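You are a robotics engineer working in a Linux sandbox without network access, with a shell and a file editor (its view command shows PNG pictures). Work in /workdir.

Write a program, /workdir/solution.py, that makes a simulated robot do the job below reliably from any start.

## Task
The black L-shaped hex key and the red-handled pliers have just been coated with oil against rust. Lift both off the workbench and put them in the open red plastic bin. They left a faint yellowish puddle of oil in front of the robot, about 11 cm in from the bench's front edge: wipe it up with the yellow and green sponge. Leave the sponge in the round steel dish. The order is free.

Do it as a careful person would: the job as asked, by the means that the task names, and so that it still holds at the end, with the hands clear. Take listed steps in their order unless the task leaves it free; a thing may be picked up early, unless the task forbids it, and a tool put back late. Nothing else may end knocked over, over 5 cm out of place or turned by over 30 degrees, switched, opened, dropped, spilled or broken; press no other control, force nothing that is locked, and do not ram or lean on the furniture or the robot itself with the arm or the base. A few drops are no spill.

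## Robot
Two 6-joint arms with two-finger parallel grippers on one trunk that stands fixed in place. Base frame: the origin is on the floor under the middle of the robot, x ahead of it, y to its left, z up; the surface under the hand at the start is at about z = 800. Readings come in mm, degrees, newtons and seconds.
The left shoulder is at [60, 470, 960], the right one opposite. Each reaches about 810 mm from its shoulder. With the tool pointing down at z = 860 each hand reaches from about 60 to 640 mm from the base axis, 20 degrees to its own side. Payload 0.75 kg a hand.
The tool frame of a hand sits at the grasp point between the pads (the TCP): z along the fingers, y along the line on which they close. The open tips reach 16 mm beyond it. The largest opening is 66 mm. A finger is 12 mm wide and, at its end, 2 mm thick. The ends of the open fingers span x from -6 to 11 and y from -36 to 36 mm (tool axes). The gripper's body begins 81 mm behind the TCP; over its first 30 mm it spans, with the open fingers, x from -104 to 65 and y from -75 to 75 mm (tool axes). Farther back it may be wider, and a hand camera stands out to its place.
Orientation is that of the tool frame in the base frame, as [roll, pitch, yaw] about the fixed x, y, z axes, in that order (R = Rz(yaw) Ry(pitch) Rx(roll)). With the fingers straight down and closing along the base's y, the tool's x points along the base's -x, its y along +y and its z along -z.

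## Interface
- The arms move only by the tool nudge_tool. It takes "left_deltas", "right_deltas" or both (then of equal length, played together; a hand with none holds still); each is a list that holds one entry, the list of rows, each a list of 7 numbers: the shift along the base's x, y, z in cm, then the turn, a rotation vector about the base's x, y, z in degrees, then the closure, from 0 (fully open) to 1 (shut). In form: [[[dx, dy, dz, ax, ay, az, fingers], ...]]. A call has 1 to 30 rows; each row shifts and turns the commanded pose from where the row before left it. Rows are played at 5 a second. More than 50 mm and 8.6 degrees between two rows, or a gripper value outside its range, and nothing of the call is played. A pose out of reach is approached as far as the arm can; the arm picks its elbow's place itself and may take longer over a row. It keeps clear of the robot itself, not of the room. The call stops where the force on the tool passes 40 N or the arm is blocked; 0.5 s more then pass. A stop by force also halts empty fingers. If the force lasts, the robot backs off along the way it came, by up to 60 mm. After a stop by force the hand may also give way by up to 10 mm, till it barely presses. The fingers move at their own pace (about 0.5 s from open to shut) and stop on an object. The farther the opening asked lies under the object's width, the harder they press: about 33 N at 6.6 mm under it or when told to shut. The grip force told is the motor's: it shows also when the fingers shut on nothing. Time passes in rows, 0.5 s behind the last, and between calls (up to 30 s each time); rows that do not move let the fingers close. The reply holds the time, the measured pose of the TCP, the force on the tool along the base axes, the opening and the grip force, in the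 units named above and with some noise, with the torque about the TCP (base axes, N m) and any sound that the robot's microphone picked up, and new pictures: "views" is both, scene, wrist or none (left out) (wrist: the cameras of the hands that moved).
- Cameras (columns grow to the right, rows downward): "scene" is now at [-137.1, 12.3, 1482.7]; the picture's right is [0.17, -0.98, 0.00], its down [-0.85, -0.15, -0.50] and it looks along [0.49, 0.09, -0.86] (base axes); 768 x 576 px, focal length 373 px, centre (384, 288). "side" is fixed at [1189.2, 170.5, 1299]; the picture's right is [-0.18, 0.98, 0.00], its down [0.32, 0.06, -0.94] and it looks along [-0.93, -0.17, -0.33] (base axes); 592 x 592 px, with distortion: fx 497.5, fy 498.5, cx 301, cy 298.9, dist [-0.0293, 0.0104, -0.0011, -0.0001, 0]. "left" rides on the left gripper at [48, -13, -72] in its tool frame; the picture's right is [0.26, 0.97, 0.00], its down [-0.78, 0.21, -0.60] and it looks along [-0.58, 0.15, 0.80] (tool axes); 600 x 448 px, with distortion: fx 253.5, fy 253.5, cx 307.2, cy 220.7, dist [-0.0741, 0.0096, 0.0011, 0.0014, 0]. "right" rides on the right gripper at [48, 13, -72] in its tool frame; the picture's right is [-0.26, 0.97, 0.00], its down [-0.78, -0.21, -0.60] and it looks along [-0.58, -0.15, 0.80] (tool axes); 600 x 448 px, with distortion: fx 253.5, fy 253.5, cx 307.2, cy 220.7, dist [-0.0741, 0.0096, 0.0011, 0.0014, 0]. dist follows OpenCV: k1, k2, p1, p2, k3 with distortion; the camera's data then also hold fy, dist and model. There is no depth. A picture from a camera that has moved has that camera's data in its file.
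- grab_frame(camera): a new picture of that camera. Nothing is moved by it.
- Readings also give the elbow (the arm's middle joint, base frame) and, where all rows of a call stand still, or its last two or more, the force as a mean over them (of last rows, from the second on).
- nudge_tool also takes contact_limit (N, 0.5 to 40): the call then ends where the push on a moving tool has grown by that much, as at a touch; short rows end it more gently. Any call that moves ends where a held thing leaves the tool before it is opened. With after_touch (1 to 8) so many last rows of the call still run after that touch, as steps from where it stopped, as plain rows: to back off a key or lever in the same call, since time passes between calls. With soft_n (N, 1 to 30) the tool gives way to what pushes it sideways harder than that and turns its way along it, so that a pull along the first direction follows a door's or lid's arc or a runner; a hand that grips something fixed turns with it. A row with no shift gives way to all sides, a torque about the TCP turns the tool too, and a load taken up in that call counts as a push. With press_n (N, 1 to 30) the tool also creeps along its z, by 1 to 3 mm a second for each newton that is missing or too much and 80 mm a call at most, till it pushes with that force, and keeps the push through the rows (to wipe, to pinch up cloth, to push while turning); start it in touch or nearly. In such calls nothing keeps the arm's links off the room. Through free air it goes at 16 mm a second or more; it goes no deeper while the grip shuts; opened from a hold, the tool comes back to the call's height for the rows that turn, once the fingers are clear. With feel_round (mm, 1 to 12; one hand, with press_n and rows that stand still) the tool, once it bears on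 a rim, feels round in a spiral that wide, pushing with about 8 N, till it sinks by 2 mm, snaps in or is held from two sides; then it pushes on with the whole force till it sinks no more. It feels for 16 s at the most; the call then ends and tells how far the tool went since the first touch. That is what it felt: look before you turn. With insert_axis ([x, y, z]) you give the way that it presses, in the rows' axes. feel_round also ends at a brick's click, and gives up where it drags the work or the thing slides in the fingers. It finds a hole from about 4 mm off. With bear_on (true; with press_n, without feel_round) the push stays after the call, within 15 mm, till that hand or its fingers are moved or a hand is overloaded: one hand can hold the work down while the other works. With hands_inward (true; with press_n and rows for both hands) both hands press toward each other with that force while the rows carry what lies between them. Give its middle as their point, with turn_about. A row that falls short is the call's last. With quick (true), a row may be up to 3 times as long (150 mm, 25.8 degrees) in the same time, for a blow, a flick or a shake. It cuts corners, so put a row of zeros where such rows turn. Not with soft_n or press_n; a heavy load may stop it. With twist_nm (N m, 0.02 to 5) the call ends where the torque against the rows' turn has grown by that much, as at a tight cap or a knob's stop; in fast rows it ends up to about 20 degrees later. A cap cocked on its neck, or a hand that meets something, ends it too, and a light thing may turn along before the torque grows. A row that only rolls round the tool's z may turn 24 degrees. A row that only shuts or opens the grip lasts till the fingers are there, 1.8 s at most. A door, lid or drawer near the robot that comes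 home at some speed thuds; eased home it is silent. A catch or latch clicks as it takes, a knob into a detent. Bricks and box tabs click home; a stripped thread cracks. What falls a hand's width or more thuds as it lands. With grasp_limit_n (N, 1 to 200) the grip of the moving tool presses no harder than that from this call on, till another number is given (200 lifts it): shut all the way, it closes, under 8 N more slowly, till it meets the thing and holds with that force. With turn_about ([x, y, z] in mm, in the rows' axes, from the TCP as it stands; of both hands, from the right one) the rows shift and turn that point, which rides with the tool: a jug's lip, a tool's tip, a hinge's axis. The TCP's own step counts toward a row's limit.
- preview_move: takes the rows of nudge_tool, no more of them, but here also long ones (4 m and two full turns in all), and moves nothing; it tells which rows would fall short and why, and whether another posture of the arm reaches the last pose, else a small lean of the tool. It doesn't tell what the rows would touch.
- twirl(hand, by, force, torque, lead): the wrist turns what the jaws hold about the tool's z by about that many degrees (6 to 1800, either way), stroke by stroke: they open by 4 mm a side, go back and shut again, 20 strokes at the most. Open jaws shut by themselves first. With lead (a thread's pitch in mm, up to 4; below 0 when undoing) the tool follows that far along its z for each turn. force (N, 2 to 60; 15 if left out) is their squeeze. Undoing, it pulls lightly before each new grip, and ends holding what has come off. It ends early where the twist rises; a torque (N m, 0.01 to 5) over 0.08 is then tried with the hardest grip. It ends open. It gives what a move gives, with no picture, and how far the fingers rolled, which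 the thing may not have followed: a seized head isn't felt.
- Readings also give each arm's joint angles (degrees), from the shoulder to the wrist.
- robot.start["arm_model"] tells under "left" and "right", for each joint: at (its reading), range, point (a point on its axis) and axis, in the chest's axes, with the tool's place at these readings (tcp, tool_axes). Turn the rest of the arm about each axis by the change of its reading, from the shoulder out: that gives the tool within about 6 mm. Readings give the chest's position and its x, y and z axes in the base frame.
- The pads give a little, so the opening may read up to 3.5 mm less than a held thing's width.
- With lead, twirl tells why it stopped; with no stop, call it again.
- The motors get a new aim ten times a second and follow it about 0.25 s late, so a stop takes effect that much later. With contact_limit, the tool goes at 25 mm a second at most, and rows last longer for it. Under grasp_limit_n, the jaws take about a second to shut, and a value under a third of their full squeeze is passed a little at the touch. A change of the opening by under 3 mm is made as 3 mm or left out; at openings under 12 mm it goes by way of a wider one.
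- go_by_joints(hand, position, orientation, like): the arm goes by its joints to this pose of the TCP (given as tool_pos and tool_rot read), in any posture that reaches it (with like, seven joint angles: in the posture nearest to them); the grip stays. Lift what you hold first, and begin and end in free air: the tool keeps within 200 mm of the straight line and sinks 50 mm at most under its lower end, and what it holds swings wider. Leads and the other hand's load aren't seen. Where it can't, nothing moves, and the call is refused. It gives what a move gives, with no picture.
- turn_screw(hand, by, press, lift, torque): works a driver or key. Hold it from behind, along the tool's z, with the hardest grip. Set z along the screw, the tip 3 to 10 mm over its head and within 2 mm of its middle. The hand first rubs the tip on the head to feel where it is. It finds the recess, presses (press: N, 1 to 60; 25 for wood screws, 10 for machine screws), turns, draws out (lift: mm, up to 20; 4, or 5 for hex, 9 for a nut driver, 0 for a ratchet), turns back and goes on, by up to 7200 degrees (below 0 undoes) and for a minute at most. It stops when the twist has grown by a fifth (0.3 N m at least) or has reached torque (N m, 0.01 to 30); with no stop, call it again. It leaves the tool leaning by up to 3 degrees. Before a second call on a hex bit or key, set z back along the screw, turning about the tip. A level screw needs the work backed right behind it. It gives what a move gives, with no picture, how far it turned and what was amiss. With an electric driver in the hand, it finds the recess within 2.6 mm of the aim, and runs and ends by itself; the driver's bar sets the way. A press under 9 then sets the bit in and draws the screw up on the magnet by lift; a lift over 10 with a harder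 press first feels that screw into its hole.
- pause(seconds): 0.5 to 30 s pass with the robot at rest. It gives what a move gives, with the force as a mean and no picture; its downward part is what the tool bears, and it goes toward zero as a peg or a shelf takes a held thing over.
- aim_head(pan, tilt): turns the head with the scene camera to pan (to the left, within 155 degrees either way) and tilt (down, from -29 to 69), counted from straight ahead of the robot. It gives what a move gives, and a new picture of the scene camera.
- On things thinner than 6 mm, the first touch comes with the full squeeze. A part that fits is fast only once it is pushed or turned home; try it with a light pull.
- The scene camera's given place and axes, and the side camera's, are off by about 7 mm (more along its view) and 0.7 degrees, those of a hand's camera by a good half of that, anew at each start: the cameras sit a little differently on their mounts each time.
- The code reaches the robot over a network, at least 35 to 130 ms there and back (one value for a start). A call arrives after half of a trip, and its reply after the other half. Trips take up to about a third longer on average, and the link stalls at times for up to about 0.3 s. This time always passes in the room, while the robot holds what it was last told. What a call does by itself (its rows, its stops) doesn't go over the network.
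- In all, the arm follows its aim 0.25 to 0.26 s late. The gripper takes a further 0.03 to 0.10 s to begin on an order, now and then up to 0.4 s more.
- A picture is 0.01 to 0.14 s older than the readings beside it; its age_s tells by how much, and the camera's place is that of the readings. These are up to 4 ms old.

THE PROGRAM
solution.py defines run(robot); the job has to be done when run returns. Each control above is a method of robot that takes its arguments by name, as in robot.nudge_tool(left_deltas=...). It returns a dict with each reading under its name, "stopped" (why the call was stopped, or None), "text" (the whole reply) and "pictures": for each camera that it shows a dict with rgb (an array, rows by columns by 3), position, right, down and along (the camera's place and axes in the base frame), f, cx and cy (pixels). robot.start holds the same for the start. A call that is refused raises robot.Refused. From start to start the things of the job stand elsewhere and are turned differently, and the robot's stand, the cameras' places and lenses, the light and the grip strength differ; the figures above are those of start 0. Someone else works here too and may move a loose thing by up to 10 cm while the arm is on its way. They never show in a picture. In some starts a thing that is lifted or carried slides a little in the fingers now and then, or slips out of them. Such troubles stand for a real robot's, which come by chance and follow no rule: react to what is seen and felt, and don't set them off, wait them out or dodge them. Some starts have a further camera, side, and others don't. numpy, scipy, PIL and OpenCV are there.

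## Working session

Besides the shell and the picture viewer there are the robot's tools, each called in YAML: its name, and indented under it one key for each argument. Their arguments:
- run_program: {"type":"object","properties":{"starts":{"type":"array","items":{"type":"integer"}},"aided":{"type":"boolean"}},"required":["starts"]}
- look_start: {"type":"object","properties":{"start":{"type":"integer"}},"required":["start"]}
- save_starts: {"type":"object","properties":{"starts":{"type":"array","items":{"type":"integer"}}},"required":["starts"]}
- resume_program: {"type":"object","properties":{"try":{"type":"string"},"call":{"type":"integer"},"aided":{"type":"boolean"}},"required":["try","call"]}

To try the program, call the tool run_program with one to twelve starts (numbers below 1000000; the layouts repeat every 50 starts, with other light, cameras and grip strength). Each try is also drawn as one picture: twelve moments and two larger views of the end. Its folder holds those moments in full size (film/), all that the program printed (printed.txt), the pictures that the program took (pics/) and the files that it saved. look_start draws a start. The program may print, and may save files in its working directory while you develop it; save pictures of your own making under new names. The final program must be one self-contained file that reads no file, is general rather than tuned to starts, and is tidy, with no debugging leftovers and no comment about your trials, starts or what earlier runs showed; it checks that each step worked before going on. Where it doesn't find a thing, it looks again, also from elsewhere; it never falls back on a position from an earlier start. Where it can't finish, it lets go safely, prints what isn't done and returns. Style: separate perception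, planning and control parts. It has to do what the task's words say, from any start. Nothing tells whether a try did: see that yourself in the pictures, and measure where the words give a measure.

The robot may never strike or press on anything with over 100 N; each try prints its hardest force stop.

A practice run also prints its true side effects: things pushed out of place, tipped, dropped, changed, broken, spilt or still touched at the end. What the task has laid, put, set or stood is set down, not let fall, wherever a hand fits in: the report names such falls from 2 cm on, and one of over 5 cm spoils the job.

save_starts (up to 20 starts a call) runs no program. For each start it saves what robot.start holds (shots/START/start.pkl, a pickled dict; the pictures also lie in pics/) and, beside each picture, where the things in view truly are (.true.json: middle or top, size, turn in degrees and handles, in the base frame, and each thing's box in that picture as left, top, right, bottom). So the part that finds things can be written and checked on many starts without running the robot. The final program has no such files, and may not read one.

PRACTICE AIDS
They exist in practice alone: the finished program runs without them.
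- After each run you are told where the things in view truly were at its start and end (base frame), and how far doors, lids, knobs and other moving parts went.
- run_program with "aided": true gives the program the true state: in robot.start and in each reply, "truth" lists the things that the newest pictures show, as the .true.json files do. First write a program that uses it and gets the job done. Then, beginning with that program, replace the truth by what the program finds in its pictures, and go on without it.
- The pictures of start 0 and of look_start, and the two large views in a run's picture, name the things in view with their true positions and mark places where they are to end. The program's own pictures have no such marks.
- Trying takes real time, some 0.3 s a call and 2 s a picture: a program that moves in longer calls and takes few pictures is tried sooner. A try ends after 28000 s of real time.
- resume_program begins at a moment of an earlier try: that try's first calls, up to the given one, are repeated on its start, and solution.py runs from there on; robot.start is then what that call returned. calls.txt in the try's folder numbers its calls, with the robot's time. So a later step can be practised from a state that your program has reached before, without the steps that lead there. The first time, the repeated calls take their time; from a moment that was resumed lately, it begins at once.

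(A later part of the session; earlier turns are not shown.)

run_program:
  starts: [1,2,3,4,10,11]
  aided: true

```text
start 1: the program ran to its end; ended at 358 s after 195 calls; force stops 0; side effects: none; picture: runs/006_start1/film.png
truly, at the start (base frame, mm): hex key middle [411.0, 142.0, 805.0], turned 86.0 degrees; parts bin middle [357.0, 303.0, 862.0], turned 6.0 degrees; pliers middle [401.0, -38.0, 808.0], turned 0.0 degrees; sponge middle [317.0, -152.0, 816.0]; steel parts dish middle [490.0, -200.0, 821.0], turned -90.0 degrees; new pump inlet nut middle [611.0, -57.0, 937.0], turned to -0.0 degrees (shut 0.0, open 360.0); socket middle [615.0, 108.0, 813.0], turned -75.0 degrees
truly, at the end (base frame, mm): hex key middle [347.0, 342.0, 809.0], turned 125.0 degrees; parts bin middle [357.0, 303.0, 862.0], turned 6.0 degrees; pliers middle [414.0, 3.0, 808.0], turned 61.0 degrees; sponge middle [482.0, -202.0, 830.0]; steel parts dish middle [490.0, -200.0, 821.0], turned -90.0 degrees; right washer wheel middle [636.0, 486.0, 953.0], turned to 0.0 degrees (shut 0.0, open 360.0)
truly, parts that move: new pump inlet nut turns from 0 (shut) to 360 (open) degrees: -0 at the start, -0 to -0 on the way, -0 at the end; right washer wheel turns from 0 (shut) to 360 (open) degrees: 0 at the start, 0 to 0 on the way, 0 at the end; new pump soap barb slides from 0 (shut) to 0 (open) mm: 0 at the start, 0 to 0 on the way, 0 at the end; oil filler neck slides from 0 (shut) to 0 (open) mm: -0 at the start, -0 to -0 on the way, -0 at the end; old pump inlet nut turns from 0 (shut) to 360 (open) degrees: -0 at the start, -0 to -0 on the way, -0 at the end; fuel tank slides from 0 (shut) to 0 (open) mm: -0 at the start, -0 to -0 on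 the way, -0 at the end; engine switch turns from 0 (shut) to 90 (open) degrees: 0 at the start, 0 to 0 on the way, 0 at the end
[ WARN:0@16.356] global loadsave.cpp:1063 imwrite_ Unsupported depth image for selected encoder is fallbacked to CV_8U.
[#36] Looking again: the pliers lies elsewhere.
[#45] Looking again: the pliers lies elsewhere.
[#49] Looking again: the pliers lies elsewhere.
[#51] Looking again: something on the bench has moved.
[#56] Looking again: the pliers isn't where it seemed to be.
[#69] Looking again: the pliers lies elsewhere.
[#72] Looking again: the pliers lies elsewhere.
[#74] Looking again: something on the bench has moved.
[#87] Looking again: the pliers lies elsewhere.
[#97] Looking again: the right hand met something on its way down.
[#106] Looking again: the right hand met something on its way down.
[#117] Looking again: the right hand met something on its way down.
[#130] Looking again: the right hand met something on its way down.
[#133] Looking again: something on the bench has moved.
[#136] Looking again: the pliers lies elsewhere.
[#136] Looking again: the pliers can't be reached.
[#165] Looking again: the right arm was stopped: stopped in row 10 (right hand): the held thing left the tool; the commanded pose is now the measured one.
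[#168] Looking again: something on the bench has moved.
[#195] Not done: the pliers in the bin.

start 2: the program ran to its end; ended at 592 s after 328 calls; force stops 2, the hardest at 40 N; side effects: none; picture: runs/006_start2/film.png
truly, at the start (base frame, mm): hex key middle [522.0, 24.0, 805.0], turned -90.0 degrees; parts bin middle [342.0, 278.0, 862.0], turned -19.0 degrees; pliers middle [424.0, -84.0, 808.0], turned 86.0 degrees; sponge middle [362.0, -264.0, 816.0]; steel parts dish middle [551.0, -304.0, 821.0], turned 179.0 degrees; new pump inlet nut middle [611.0, -107.0, 937.0], turned to -0.0 degrees (shut 0.0, open 360.0)
truly, at the end (base frame, mm): hex key middle [367.0, 306.0, 809.0], turned -78.0 degrees; parts bin middle [342.0, 278.0, 862.0], turned -18.0 degrees; pliers middle [355.0, 290.0, 817.0], turned 71.0 degrees; sponge middle [428.0, -150.0, 816.0]; steel parts dish middle [551.0, -304.0, 821.0], turned 179.0 degrees; new pump inlet nut middle [611.0, -107.0, 937.0], turned to -0.0 degrees (shut 0.0, open 360.0); socket middle [619.0, 22.0, 813.0], turned -55.0 degrees; new pump middle [700.0, -100.0, 876.0], turned 110.0 degrees; socket middle [615.0, 58.0, 813.0], turned -75.0 degrees; socket middle [619.0, 94.0, 813.0], turned -95.0 degrees; socket middle [615.0, 130.0, 813.0], turned -115.0 degrees; right washer wheel middle [635.0, 437.0, 953.0], turned to 0.0 degrees (shut 0.0, open 360.0); funnel middle [820.0, -330.0, 862.0], turned -60.0 degrees; measuring jug middle [675.0, -510.0, 872.0], turned 60.0 degrees
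truly, parts that move: new pump inlet nut turns from 0 (shut) to 360 (open) degrees: -0 at the start, -0 to -0 on the way, -0 at the end; right washer wheel turns from 0 (shut) to 360 (open) degrees: 0 at the start, 0 to 0 on the way, 0 at the end; oil filler neck slides from 0 (shut) to 0 (open) mm: -0 at the start, -0 to -0 on the way, -0 at the end; old pump inlet nut turns from 0 (shut) to 360 (open) degrees: -0 at the start, -0 to -0 on the way, -0 at the end; fuel tank slides from 0 (shut) to 0 (open) mm: -0 at the start, -0 to -0 on the way, -0 at the end; engine switch turns from 0 (shut) to 90 (open) degrees: 0 at the start, 0 to 0 on the way, 0 at the end; new pump soap barb slides from 0 (shut) to 0 (open) mm: 0 at the start, 0 to 0 on the way, 0 at the end
easured one.
[#229] Looking again: the right arm was stopped: stopped in row 8 (right hand): the held thing left the tool; the commanded pose is now the measured one.
[#237] Looking again: the right arm was stopped: stopped in row 16 (right hand): the held thing left the tool; the commanded pose is now the measured one.
[#245] Looking again: the right arm was stopped: stopped in row 16 (right hand): the held thing left the tool; the commanded pose is now the measured one.
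[#253] Looking again: the right arm was stopped: stopped in row 10 (right hand): the held thing left the tool; the commanded pose is now the measured one.
[#261] Looking again: the right arm was stopped: stopped in row 16 (right hand): the held thing left the tool; the commanded pose is now the measured one.
[#269] Looking again: the right arm was stopped: stopped in row 15 (right hand): the force on the tool passed its limit at 40 N (the readings are from after the stop); the commanded pose is now the measured one.
[#277] Looking again: the right arm was stopped: stopped in row 16 (right hand): the held thing left the tool; the commanded pose is now the measured one.
[#285] Looking again: the right hand met something on its way down.
[#297] Looking again: the right arm was stopped: stopped in row 15 (right hand): the held thing left the tool; the commanded pose is now the measured one.
[#305] Looking again: the right arm was stopped: stopped in row 15 (right hand): the held thing left the tool; the commanded pose is now the measured one.
[#313] Looking again: the right arm was stopped: stopped in row 16 (right hand): the held thing left the tool; the commanded pose is now the measured one.
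[#314] Looking again: the right arm was stopped: stopped in row 4 (right hand): the held thing left the tool; the commanded pose is now the measured one.
[#320] Looking again: the right arm was stopped: stopped in row 7 (right hand): the held thing left the tool; the commanded pose is now the measured one.
[#328] Traceback (most recent call last):
  File "solution.py", line 1507, in run
    _run(robot)
    ~~~~^^^^^^^
  File "solution.py", line 1443, in run
    job.carry_out()
    ~~~~~~~~~~~~~^^
  File "solution.py", line 1434, in carry_out
    worker.withdraw()
    ~~~~~~~~~~~~~~~^^
  File "solution.py", line 1344, in withdraw
    self.things[hand.grip.kind] = self.set_down(need(plan, "there is no free place"))
                ^^^^^^^^^^^^^^
AttributeError: 'NoneType' object has no attribute 'kind'

start 3: the program ran to its end; ended at 304 s after 170 calls; force stops 0; side effects: hex key was let fall 4 cm into its place; pliers was let fall 4 cm into its place; picture: runs/006_start3/film.png
truly, at the start (base frame, mm): hex key middle [547.0, -36.0, 805.0], turned 121.0 degrees; parts bin middle [372.0, 80.0, 862.0], turned 1.0 degrees; pliers middle [451.0, -138.0, 808.0], turned 0.0 degrees; sponge middle [400.0, -342.0, 816.0]; steel parts dish middle [540.0, -300.0, 821.0], turned -90.0 degrees; right washer wheel middle [686.0, 386.0, 953.0], turned to 0.0 degrees (shut 0.0, open 360.0); hose coupler middle [743.0, 646.0, 1169.0], turned -135.0 degrees; new pump inlet nut middle [661.0, -157.0, 937.0], turned to -0.0 degrees (shut 0.0, open 360.0); dipstick middle [818.0, 436.0, 1101.0], turned -124.0 degrees; oil filler neck middle [830.0, 439.0, 1090.0], slid to -0.0 (shut 0.0, open 0.0); fuel tank middle [820.0, 528.0, 1192.0], slid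 to -0.0 (shut 0.0, open 0.0); pump bolt middle [646.0, 688.0, 806.0], turned -138.0 degrees
truly, at the end (base frame, mm): hex key middle [391.0, 33.0, 809.0], turned 10.0 degrees; parts bin middle [394.0, 55.0, 862.0], turned 5.0 degrees; pliers middle [399.0, 45.0, 817.0], turned 93.0 degrees; sponge middle [522.0, -306.0, 838.0]; steel parts dish middle [540.0, -300.0, 821.0], turned -90.0 degrees
truly, parts that move: right washer wheel turns from 0 (shut) to 360 (open) degrees: 0 at the start, 0 to 0 on the way, 0 at the end; new pump inlet nut turns from 0 (shut) to 360 (open) degrees: -0 at the start, -0 to -0 on the way, -0 at the end; oil filler neck slides from 0 (shut) to 0 (open) mm: -0 at the start, -0 to -0 on the way, -0 at the end; fuel tank slides from 0 (shut) to 0 (open) mm: -0 at the start, -0 to -0 on the way, -0 at the end; new pump soap barb slides from 0 (shut) to 0 (open) mm: 0 at the start, 0 to 0 on the way, 0 at the end
[ WARN:0@14.008] global loadsave.cpp:1063 imwrite_ Unsupported depth image for selected encoder is fallbacked to CV_8U.
[#12] Looking again: the right hand met something on its way down.
[#17] Looking again: the hex key isn't where it seemed to be.
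[#36] Looking again: the right hand met something on its way down.
[#41] Looking again: the hex key isn't where it seemed to be.
[#85] Looking again: the right hand met something on its way down.
[#108] Looking again: the right hand met something on its way down.
[#154] Looking again: something on the bench has moved.
[#170] Done.

start 4: the program ran to its end; ended at 767 s after 356 calls; force stops 0; side effects: none; picture: runs/006_start4/film.png
truly, at the start (base frame, mm): hex key middle [478.0, 5.0, 805.0], turned -142.0 degrees; parts bin middle [381.0, 199.0, 862.0], turned 179.0 degrees; pliers middle [401.0, -88.0, 808.0], turned 0.0 degrees; sponge middle [375.0, -256.0, 816.0]; steel parts dish middle [515.0, -311.0, 821.0], turned -91.0 degrees; new pump inlet nut middle [611.0, -107.0, 937.0], turned to -0.0 degrees (shut 0.0, open 360.0); socket middle [615.0, 58.0, 813.0], turned -75.0 degrees; socket middle [619.0, 22.0, 813.0], turned -55.0 degrees; socket middle [619.0, 94.0, 813.0], turned -95.0 degrees; socket middle [615.0, 130.0, 813.0], turned -115.0 degrees
truly, at the end (base frame, mm): hex key middle [478.0, 5.0, 805.0], turned -142.0 degrees; parts bin middle [383.0, 202.0, 862.0], turned -180.0 degrees; pliers middle [373.0, 212.0, 812.0], turned -89.0 degrees; sponge middle [507.0, -314.0, 830.0]; steel parts dish middle [515.0, -311.0, 821.0], turned -91.0 degrees; right washer wheel middle [635.0, 437.0, 953.0], turned to 0.0 degrees (shut 0.0, open 360.0)
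truly, parts that move: new pump inlet nut turns from 0 (shut) to 360 (open) degrees: -0 at the start, -0 to -0 on the way, -0 at the end; right washer wheel turns from 0 (shut) to 360 (open) degrees: 0 at the start, 0 to 0 on the way, 0 at the end; new pump soap barb slides from 0 (shut) to 0 (open) mm: 0 at the start, 0 to 0 on the way, 0 at the end; oil filler neck slides from 0 (shut) to 0 (open) mm: -0 at the start, -0 to -0 on the way, -0 at the end; engine switch turns from 0 (shut) to 90 (open) degrees: 0 at the start, 0 to 0 on the way, 0 at the end; old pump inlet nut turns from 0 (shut) to 360 (open) degrees: -0 at the start, -0 to -0 on the way, -0 at the end
[ WARN:0@15.457] global loadsave.cpp:1063 imwrite_ Unsupported depth image for selected encoder is fallbacked to CV_8U.
[#8] Looking again: the hex key lies elsewhere.
[#10] Looking again: something on the bench has moved.
[#13] Looking again: the hex key lies elsewhere.
[#16] Looking again: something on the bench has moved.
[#19] Looking again: the hex key isn't where it seemed to be.
[#26] Looking again: the hex key lies elsewhere.
[#28] Looking again: something on the bench has moved.
[#31] Looking again: the hex key lies elsewhere.
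[#35] Looking again: something on the bench has moved.
[#37] Looking again: something on the bench has moved.
[#39] Looking again: something on the bench has moved.
[#42] Looking again: the hex key lies elsewhere.
[#46] Looking again: something on the bench has moved.
[#48] Looking again: something on the bench has moved.
[#50] Looking again: something on the bench has moved.
[#53] Looking again: the hex key lies elsewhere.
[#58] Looking again: something on the bench has moved.
[#96] Looking again: something on the bench has moved.
[#111] Looking again: the hex key isn't where it seemed to be.
[#128] Looking again: the hex key lies elsewhere.
[#130] Looking again: something on the bench has moved.
[#149] Looking again: the hex key lies elsewhere.
[#151] Looking again: something on the bench has moved.
[#170] Looking again: the hex key isn't where it seemed to be.
[#189] Looking again: the hex key isn't where it seemed to be.
[#207] Looking again: the hex key isn't where it seemed to be.
[#225] Looking again: the hex key lies elsewhere.
[#227] Looking again: something on the bench has moved.
[#246] Looking again: the hex key lies elsewhere.
[#248] Looking again: something on the bench has moved.
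[#267] Looking again: the hex key lies elsewhere.
[#269] Looking again: something on the bench has moved.
[#288] Looking again: the hex key isn't where it seemed to be.
[#306] Looking again: the hex key lies elsewhere.
[#356] Not done: the hex key in the bin.

start 10: the program ran to its end; ended at 513 s after 314 calls; force stops 0; side effects: sponge is still touched; pliers was let fall 2 cm into its place; picture: runs/006_start10/film.png
truly, at the start (base frame, mm): hex key middle [524.0, 73.0, 805.0], turned -116.0 degrees; parts bin middle [309.0, 146.0, 862.0], turned 79.0 degrees; pliers middle [380.0, -73.0, 808.0], turned -165.0 degrees; sponge middle [311.0, -197.0, 816.0]; steel parts dish middle [470.0, -236.0, 821.0], turned 175.0 degrees; new pump inlet nut middle [611.0, -107.0, 937.0], turned to -0.0 degrees (shut 0.0, open 360.0); socket middle [615.0, 58.0, 813.0], turned -75.0 degrees; socket middle [619.0, 94.0, 813.0], turned -95.0 degrees; socket middle [615.0, 130.0, 813.0], turned -115.0 degrees; socket middle [619.0, 22.0, 813.0], turned -55.0 degrees
truly, at the end (base frame, mm): hex key middle [318.0, 143.0, 809.0], turned -157.0 degrees; parts bin middle [309.0, 146.0, 862.0], turned 79.0 degrees; pliers middle [308.0, 156.0, 818.0], turned 172.0 degrees; sponge middle [476.0, -84.0, 816.0]; steel parts dish middle [470.0, -236.0, 821.0], turned 175.0 degrees; new pump inlet nut middle [611.0, -107.0, 937.0], turned to -0.0 degrees (shut 0.0, open 360.0); socket middle [619.0, 22.0, 813.0], turned -55.0 degrees; socket middle [615.0, 58.0, 813.0], turned -75.0 degrees; new pump middle [700.0, -100.0, 876.0], turned 110.0 degrees; socket middle [619.0, 94.0, 813.0], turned -95.0 degrees; new pump soap barb middle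 [703.0, -184.0, 880.0], slid to 0.0 (shut 0.0, open 0.0); socket middle [615.0, 130.0, 813.0], turned -115.0 degrees; right washer wheel middle [635.0, 437.0, 953.0], turned to 0.0 degrees (shut 0.0, open 360.0); extension bar middle [875.0, -144.0, 807.0], turned -90.0 degrees; funnel middle [820.0, -330.0, 862.0], turned -60.0 degrees
truly, parts that move: new pump inlet nut turns from 0 (shut) to 360 (open) degrees: -0 at the start, -0 to -0 on the way, -0 at the end; right washer wheel turns from 0 (shut) to 360 (open) degrees: 0 at the start, 0 to 0 on the way, 0 at the end; new pump soap barb slides from 0 (shut) to 0 (open) mm: 0 at the start, 0 to 0 on the way, 0 at the end; oil filler neck slides from 0 (shut) to 0 (open) mm: -0 at the start, -0 to -0 on the way, -0 at the end
key can't be reached.
[#129] Looking again: the hex key can't be reached.
[#129] Looking again: the hex key can't be reached.
[#144] Looking again: the right arm was stopped: stopped in row 1 (right hand): the held thing left the tool; the commanded pose is now the measured one.
[#145] Looking again: the sponge slipped out of the fingers.
[#150] Looking again: something on the bench has moved.
[#174] Looking again: the right arm was stopped: stopped in row 6 (right hand): the held thing left the tool; the commanded pose is now the measured one.
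[#184] Looking again: the right arm was stopped: stopped in row 18 (right hand): the held thing left the tool; the commanded pose is now the measured one.
[#195] Looking again: the right arm was stopped: stopped in row 17 (right hand): the held thing left the tool; the commanded pose is now the measured one.
[#204] Looking again: the right hand met something on its way down.
[#215] Looking again: the right arm was stopped: stopped in row 18 (right hand): the held thing left the tool; the commanded pose is now the measured one.
[#223] Looking again: the right hand met something on its way down.
[#230] Looking again: the right hand met something on its way down.
[#242] Looking again: the right arm was stopped: stopped in row 17 (right hand): the held thing left the tool; the commanded pose is now the measured one.
[#254] Looking again: the right arm was stopped: stopped in row 17 (right hand): the held thing left the tool; the commanded pose is now the measured one.
[#265] Looking again: the right arm was stopped: stopped in row 17 (right hand): the held thing left the tool; the commanded pose is now the measured one.
[#276] Looking again: the right arm was stopped: stopped in row 17 (right hand): the held thing left the tool; the commanded pose is now the measured one.
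[#289] Looking again: the right arm was stopped: stopped in row 17 (right hand): the held thing left the tool; the commanded pose is now the measured one.
[#314] Traceback (most recent call last):
  File "solution.py", line 1507, in run
    _run(robot)
    ~~~~^^^^^^^
  File "solution.py", line 1443, in run
    job.carry_out()
    ~~~~~~~~~~~~~^^
  File "solution.py", line 1434, in carry_out
    worker.withdraw()
    ~~~~~~~~~~~~~~~^^
  File "solution.py", line 1344, in withdraw
    self.things[hand.grip.kind] = self.set_down(need(plan, "there is no free place"))
                ^^^^^^^^^^^^^^
AttributeError: 'NoneType' object has no attribute 'kind'

start 11: the program ran to its end; ended at 357 s after 229 calls; force stops 0; side effects: sponge is still touched; picture: runs/006_start11/film.png
truly, at the start (base frame, mm): hex key middle [604.0, 101.0, 805.0], turned -15.0 degrees; parts bin middle [331.0, 234.0, 862.0], turned 177.0 degrees; pliers middle [432.0, -80.0, 808.0], turned 174.0 degrees; sponge middle [377.0, -194.0, 816.0]; steel parts dish middle [446.0, -340.0, 821.0], turned -4.0 degrees; hose coupler middle [743.0, 696.0, 1169.0], turned -135.0 degrees; new pump inlet nut middle [661.0, -107.0, 937.0], turned to -0.0 degrees (shut 0.0, open 360.0); pump bolt middle [646.0, 738.0, 806.0], turned -138.0 degrees; right washer wheel middle [686.0, 436.0, 953.0], turned to 0.0 degrees (shut 0.0, open 360.0)
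truly, at the end (base frame, mm): hex key middle [319.0, 253.0, 809.0], turned 119.0 degrees; parts bin middle [331.0, 234.0, 862.0], turned 177.0 degrees; pliers middle [324.0, 235.0, 821.0], turned -93.0 degrees; sponge middle [506.0, -198.0, 816.0]; steel parts dish middle [446.0, -340.0, 821.0], turned -4.0 degrees; new pump inlet nut middle [661.0, -107.0, 937.0], turned to -0.0 degrees (shut 0.0, open 360.0); new pump soap barb middle [753.0, -185.0, 880.0], slid to 0.0 (shut 0.0, open 0.0); new pump middle [750.0, -100.0, 876.0], turned 110.0 degrees; socket middle [669.0, 22.0, 813.0], turned -55.0 degrees; socket middle [665.0, 58.0, 813.0], turned -75.0 degrees; socket middle [669.0, 94.0, 813.0], turned -95.0 degrees; socket middle [665.0, 130.0, 813.0], turned -115.0 degrees; funnel middle [870.0, -330.0, 862.0], turned -60.0 degrees; measuring jug middle [725.0, -510.0, 872.0], turned 60.0 degrees; extension bar middle [925.0, -144.0, 807.0], turned -90.0 degrees; right washer wheel middle [686.0, 436.0, 953.0], turned to 0.0 degrees (shut 0.0, open 360.0)
truly, parts that move: new pump inlet nut turns from 0 (shut) to 360 (open) degrees: -0 at the start, -0 to -0 on the way, -0 at the end; right washer wheel turns from 0 (shut) to 360 (open) degrees: 0 at the start, 0 to 0 on the way, 0 at the end; new pump soap barb slides from 0 (shut) to 0 (open) mm: 0 at the start, 0 to 0 on the way, 0 at the end
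thing on its way down.
[#121] Looking again: the right arm was stopped: stopped in row 19 (right hand): the held thing left the tool; the commanded pose is now the measured one.
[#122] Looking again: the right arm was stopped: stopped in row 3 (right hand): the held thing left the tool; the commanded pose is now the measured one.
[#135] Looking again: the right arm was stopped: stopped in row 18 (right hand): the held thing left the tool; the commanded pose is now the measured one.
[#136] Looking again: the right arm was stopped: stopped in row 3 (right hand): the held thing left the tool; the commanded pose is now the measured one.
[#143] Looking again: the right hand met something on its way down.
[#154] Looking again: the right arm was stopped: stopped in row 6 (right hand): the held thing left the tool; the commanded pose is now the measured one.
[#164] Looking again: the right arm was stopped: stopped in row 14 (right hand): the held thing left the tool; the commanded pose is now the measured one.
[#165] Looking again: the right arm was stopped: stopped in row 3 (right hand): the held thing left the tool; the commanded pose is now the measured one.
[#177] Looking again: the right arm was stopped: stopped in row 14 (right hand): the held thing left the tool; the commanded pose is now the measured one.
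[#184] Looking again: the right hand met something on its way down.
[#194] Looking again: the right arm was stopped: stopped in row 13 (right hand): the held thing left the tool; the commanded pose is now the measured one.
[#201] Looking again: the right hand met something on its way down.
[#212] Looking again: the right arm was stopped: stopped in row 18 (right hand): the held thing left the tool; the commanded pose is now the measured one.
[#213] Looking again: the right arm was stopped: stopped in row 3 (right hand): the held thing left the tool; the commanded pose is now the measured one.
[#220] Looking again: the right hand met something on its way down.
[#229] Traceback (most recent call last):
  File "solution.py", line 1507, in run
    _run(robot)
    ~~~~^^^^^^^
  File "solution.py", line 1443, in run
    job.carry_out()
    ~~~~~~~~~~~~~^^
  File "solution.py", line 1434, in carry_out
    worker.withdraw()
    ~~~~~~~~~~~~~~~^^
  File "solution.py", line 1344, in withdraw
    self.things[hand.grip.kind] = self.set_down(need(plan, "there is no free place"))
                ^^^^^^^^^^^^^^
AttributeError: 'NoneType' object has no attribute 'kind'
```

```bash
cd /workdir && cat build.sh && wc -l src/* && cat src/a_models.py
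```

```text
#!/bin/bash
# build.sh [extra files]: concatenates the parts into solution.py
cd /workdir
python3 - "$@" <<'P'
import sys
parts=['a_models','b_perception','c_planning','d_control','e_job']
s="\n\n\n".join(open(f'src/{p}.py').read().strip('\n') for p in parts)+"\n"
for f in sys.argv[1:]: s+=open(f'src/{f}.py').read()
open('solution.py','w').write(s)
compile(s,'solution.py','exec')
P
  302 src/a_models.py
  402 src/b_perception.py
  277 src/c_planning.py
  162 src/d_control.py
  294 src/e_job.py
   64 src/z_dev.py
 1501 total
"""Put the oiled hex key and pliers in the bin, wipe up the oil, leave the sponge in the dish.

Lengths are in mm and angles in radians. The working frame is the base frame as the head
camera sees it: every hand picture is registered to the wood grain in the head's picture,
which tells where the hand really is.

Parts: models (shapes), perception, planning, control, and the job itself.
"""
from contextlib import suppress
from dataclasses import dataclass, replace
from functools import cached_property, lru_cache
from itertools import product

import cv2
import numpy as np
from scipy.ndimage import map_coordinates
from scipy.optimize import least_squares, minimize
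from scipy.spatial import ConvexHull
from scipy.spatial.transform import Rotation

DEG = np.pi / 180


# ======================================================================================
# Models: the bench, the things and the hand
# ======================================================================================

BENCH = 800.0
ZONE_MIDDLE, ZONE_HALF = (450.0, 0.0), (250.0, 560.0)   # where things are looked for


def spin(angle):
    c, s = np.cos(angle), np.sin(angle)
    return np.array([[c, -s], [s, c]])


def wrap(angle):
    return (angle + np.pi) % (2 * np.pi) - np.pi


def turned(rotvec):
    return Rotation.from_rotvec(rotvec).as_matrix()


def span(low, high, step):
    return np.linspace(low, high, int(np.ceil(abs(high - low) / step)) + 1)


def corners(xs, ys, zs):
    return np.array(list(product(xs, ys, zs)), float)


def at_height(xy, height):
    return np.concatenate([xy, np.full(xy.shape[:-1] + (1,), BENCH + height)], -1)


def ramp(value, zero, one):
    return np.clip((value - zero) / (one - zero), 0, 1)


def to_strokes(points, strokes):
    """Signed distance from 2-D points to round-ended strokes (start, end, radius)."""
    distances = []
    for start, end, radius in strokes:
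        way = np.subtract(end, start)
        along = np.clip((points - start) @ way / (way @ way), 0, 1)
        distances.append(np.linalg.norm(points - start - along[..., None] * way, axis=-1) - radius)
    return np.min(distances, axis=0)


def to_rectangle(points, half, rounding=0.0):
    out = np.abs(points) - np.array(half) + rounding
    return np.linalg.norm(np.maximum(out, 0), axis=-1) + np.minimum(out.max(-1), 0) - rounding


def both_sides(strokes):
    return strokes + [((a[0], -a[1]), (b[0], -b[1]), r) for a, b, r in strokes]


PLIERS_GRIPS = both_sides([((-98, 20.5), (-68, 21), 6.3), ((-68, 21), (-40, 19.5), 6.3),
                           ((-40, 19.5), (-7, 14.5), 6.8)])
PLIERS_STEEL = both_sides([((0, 13), (18, 7), 3.5), ((24, 4), (52, 4), 8), ((52, 3), (68, 0), 5)])
KEY_ARMS = [((0, 0), (106, 0), 4.2), ((0, 0), (0, 33), 4.2)]
DISH_RADIUS, DISH_FLOOR_RADIUS = 75.0, 61.0
SPONGE_HALF = (45.0, 30.0)
BIN_HALF, BIN_WALL, BIN_HEIGHT, BIN_LIP, BIN_LIP_HALF = (117.5, 74.5), 4.0, 125.0, 68.0, 62.0
BIN_FLOOR, DISH_FLOOR = 4.0, 14.0


@dataclass(frozen=True)
class Kind:
    """A kind of thing, in its own frame, and the flat mark by which it is recognised."""
    name: str
    outline: object          # signed distance to its footprint
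    height: float
    radius: float
    colour: str
    mark: object             # signed distance to the part that has this colour
    mark_height: float
    least_match: float
    rim: float = 6.0         # width of the band round the mark that must not have the colour
    symmetry: float = 2 * np.pi
    handed: bool = False
    hollow: float = np.inf   # deeper than this inside, the mark may be covered


KEY = Kind("hex key", lambda p: to_strokes(p, KEY_ARMS), 9, 112, "thin dark",
           lambda p: to_strokes(p, KEY_ARMS), 4.5, 0.38, handed=True)
PLIERS = Kind("pliers", lambda p: to_strokes(p, PLIERS_GRIPS + PLIERS_STEEL), 17, 108, "red",
              lambda p: to_strokes(p, PLIERS_GRIPS), 8, 0.3)
PLIERS_HEAD = replace(PLIERS, colour="steel", mark=lambda p: to_strokes(p, PLIERS_STEEL))   # for a red ground
SPONGE = Kind("sponge", lambda p: to_rectangle(p, SPONGE_HALF, 6), 32, 55, "green",
              lambda p: to_rectangle(p, SPONGE_HALF, 6), 31, 0.35, symmetry=np.pi)
DISH = Kind("dish", lambda p: np.linalg.norm(p, axis=-1) - DISH_RADIUS, 42, 76, "steel",
            lambda p: np.linalg.norm(p, axis=-1) - DISH_RADIUS + 1, 42, 0.5, rim=10, symmetry=0, hollow=20)
BIN = Kind("bin", lambda p: to_rectangle(p, BIN_HALF), BIN_HEIGHT, 140, "red", None, 0, 0.5)


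@dataclass(frozen=True)
class Thing:
    """A thing where it was seen; side is -1 for the hex key lying on its other face."""
    kind: Kind
    x: float
    y: float
    yaw: float
    side: int = 1
    floor: float = 0.0       # height of what it lies on
    match: float = 1.0       # how well its visible part fits, up to 1
    visible: float = 1.0     # share of it that was in view

    @property
    def xy(self):
        return np.array([self.x, self.y])

    def world(self, local):
        return (np.asarray(local, float) * [1, self.side]) @ spin(self.yaw).T + self.xy

    def local(self, points):
        return ((np.asarray(points)[..., :2] - self.xy) @ spin(self.yaw)) * [1, self.side]

    def distance(self, points):
        return self.kind.outline(self.local(points))

    def solids(self):
        """The thing as convex point sets."""
        if self.kind is BIN:
            faces = bin_faces()
            return np.dstack([self.world(faces[..., :2]), BENCH + faces[..., 2]])
        edge = self.world(footprint(self.kind))
        return [np.vstack([at_height(edge, self.floor + height) for height in (0, self.kind.height)])]

    def heights(self, points):
        """How high the thing stands over the bench at these points."""
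        depth = -self.distance(points)
        if self.kind is BIN:
            along, across = np.moveaxis(self.local(points), -1, 0)
            wall = np.where((along > 0) & (np.abs(across) < BIN_LIP_HALF), BIN_LIP, BIN_HEIGHT)
            return (depth > 0) * np.maximum(BIN_FLOOR, wall * ramp(depth, 2 * BIN_WALL, BIN_WALL))
        if self.kind is DISH:
            return (depth > 0) * np.maximum(DISH_FLOOR, DISH.height * ramp(depth, DISH_RADIUS - DISH_FLOOR_RADIUS, 4))
        return (depth > 0) * self.kind.height

    def shift_from(self, other):
        """The farthest that any part of the thing lies from where it does in other."""
        turn = self.kind.symmetry
        angle = abs((self.yaw - other.yaw + turn / 2) % turn - turn / 2) if turn else 0.0
        flipped = 60.0 * (self.side != other.side)
        return np.linalg.norm(self.xy - other.xy) + angle * self.kind.radius + flipped


@lru_cache(None)
def footprint(kind, step=7.0):
    """Points along the edge of a thing's footprint."""
    axis = span(-kind.radius, kind.radius, 1.0)
    points = np.stack(np.meshgrid(axis, axis), -1).reshape(-1, 2)
    edge = points[np.abs(kind.outline(points)) < 0.6]
    return edge[np.unique(np.round(edge / step), axis=0, return_index=True)[1]]


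def bin_faces():
    """The bin's floor and walls as quadrilaterals; its low end is at +x."""
    (a, b), top, lip, gap = np.array(BIN_HALF) - 1, BIN_HEIGHT, BIN_LIP, BIN_LIP_HALF
    c, d = a - 3, b - 2
    faces = [[(-c, -d, 0), (c, -d, 0), (c, d, 0), (-c, d, 0)],
             [(-c, -d, 0), (-c, d, 0), (-a, b, top), (-a, -b, top)],
             [(c, -d, 0), (c, d, 0), (a, b, lip), (a, -b, lip)]]
    for s in (-1, 1):
        faces += [[(-c, s * d, 0), (c, s * d, 0), (a, s * b, top), (-a, s * b, top)],
                  [(a, s * gap, lip), (a, s * b, lip), (a, s * b, top), (a, s * gap, top)]]
    return np.array(faces, float)


MAX_OPENING = 66.0
TIP = np.array([4.0, 0.0, 16.0])   # between the fingertips, in the tool frame
WRIST = 199.7                      # from the wrist joint to the TCP
TOOL_DOWN = np.diag([-1.0, 1.0, -1.0])
# Cross-sections of a finger: z, least x, greatest x, thickness.
FINGER = [(16, -1, 9, 2), (-10, -10, 16, 11), (-35, -19, 23, 23), (-52, -25, 30, 27), (-77, -19, 22, 27)]
# Outline of the left hand's open fingertips as its camera sees them; the right is its mirror image.
TIP_OUTLINE = np.array([[(11.5, -43.0, 0.6), (9.2, -33.3, 16), (-0.6, -33.2, 16), (-2.0, -33, -21.7)],
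                        [(11.5, 44.5, -5.9), (8.4, 33.0, 16), (-0.9, 32.7, 16), (-5.1, 33, -2.5)]])


def finger_parts(opening):
    parts = []
    for s in (-1, 1):
        rings = [corners((x0, x1), (s * opening / 2, s * (opening / 2 + t)), (z,)) for z, x0, x1, t in FINGER]
        parts += [np.vstack(pair) for pair in zip(rings, rings[1:])]
    return parts


def body_parts(sign):
    """Rail, plate, motor, the two camera housings and the wrist, as convex point sets."""
    return [corners((-18, 18), (-76, 76), (-100, -77)),
            np.vstack([corners((-32, 32), (-30, 30), (-101, -97)), corners((-18, 18), (-76, 76), (-101,))]),
            corners((-64, 20), (-16, 16), (-135, -114)),
            corners((20, 65), (-27 * sign, -2 * sign), (-96, -71)),
            np.vstack([corners((x,), (-23, 23), (z,))
                       for x, z in ((-107, -96), (-119, -122), (-75, -141), (-62, -116))]),
            corners((-34, 34), (-34, 34), (-235, -140))]


def skin(part, step=8.0):
    """Points all over the surface of a convex part."""
    points = []
    for a, b, c in part[ConvexHull(part).simplices]:
        n = int(max(np.linalg.norm(a - b), np.linalg.norm(b - c), np.linalg.norm(c - a)) / step * 2) + 1
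        points += [a + (b - a) * i / n + (c - a) * j / n for i in range(n + 1) for j in range(n + 1 - i)]
    points = np.vstack([part, points])
    keep = np.unique(np.round(points / step), axis=0, return_index=True)[1]
    return np.vstack([part, points[keep]])


@lru_cache(None)
def hand_points(sign, opening):
    """Points on the side of the hand that faces the bench, measured from between the tips."""
    points = [skin(part) for part in finger_parts(opening)]
    for part in body_parts(sign):
        surface = skin(part)
        points += [part, surface[surface[:, 2] > part[:, 2].max() - 26]]
    points = np.vstack(points) - TIP
    return points[np.unique(np.round(points / 5), axis=0, return_index=True)[1]]




def orientation(pose):
    """A pose is x, y, z of the point between the fingertips, the yaw, and the lean about x and y."""
    return turned([pose[4], pose[5], 0]) @ turned([0, 0, pose[3]]) @ TOOL_DOWN


def as_pose(tip, tool):
    lean = np.cross([0, 0, 1], -tool[:, 2]) / np.sinc(np.arccos(np.clip(-tool[2, 2], -1, 1)) / np.pi)
    upright = turned(-lean) @ tool @ TOOL_DOWN
    return np.r_[tip, np.arctan2(upright[1, 0], upright[0, 0]), lean[:2]]


def at_level(pose, z):
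    return np.r_[pose[:2], z, pose[3:]]


REACH, WRIST_ROLL = 588.0, 160 * DEG   # shoulder to wrist; yaw either way from straight out


@dataclass(frozen=True)
class Arm:
    name: str
    sign: int

    @property
    def shoulder(self):
        return np.array([60.0, 470.0 * self.sign, 960.0])

    @property
    def other(self):
        return RIGHT if self is LEFT else LEFT

    @property
    def parking(self):
        return np.array([265.0, 380.0 * self.sign, BENCH + 280, -25 * DEG * self.sign, 0, 0])

    def wrist(self, tips, tool):
        """The wrist joint as seen from the shoulder."""
        return tips - tool @ (TIP + (0, 0, WRIST)) - self.shoulder

    def unwound(self, pose):
        """The pose with its yaw counted the way that the wrist can roll."""
        x, y, _ = self.wrist(pose[:3], orientation(pose))
        outward = np.arctan2(y, x)
        return np.r_[pose[:3], outward + wrap(pose[3] - outward), pose[4:]]

    def within_reach(self, pose):
        """The pose, leaning as far as it must to be reached."""
        pose = np.array(pose)
        for _ in range(8):
            wrist = self.wrist(pose[:3], orientation(pose))
            excess = np.clip(np.linalg.norm(wrist) - REACH, 0, 25)
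            pose[4:] += excess / WRIST * np.array([wrist[1], -wrist[0]]) / np.linalg.norm(wrist[:2])
        return pose


LEFT, RIGHT = Arm("left", 1), Arm("right", -1)
```

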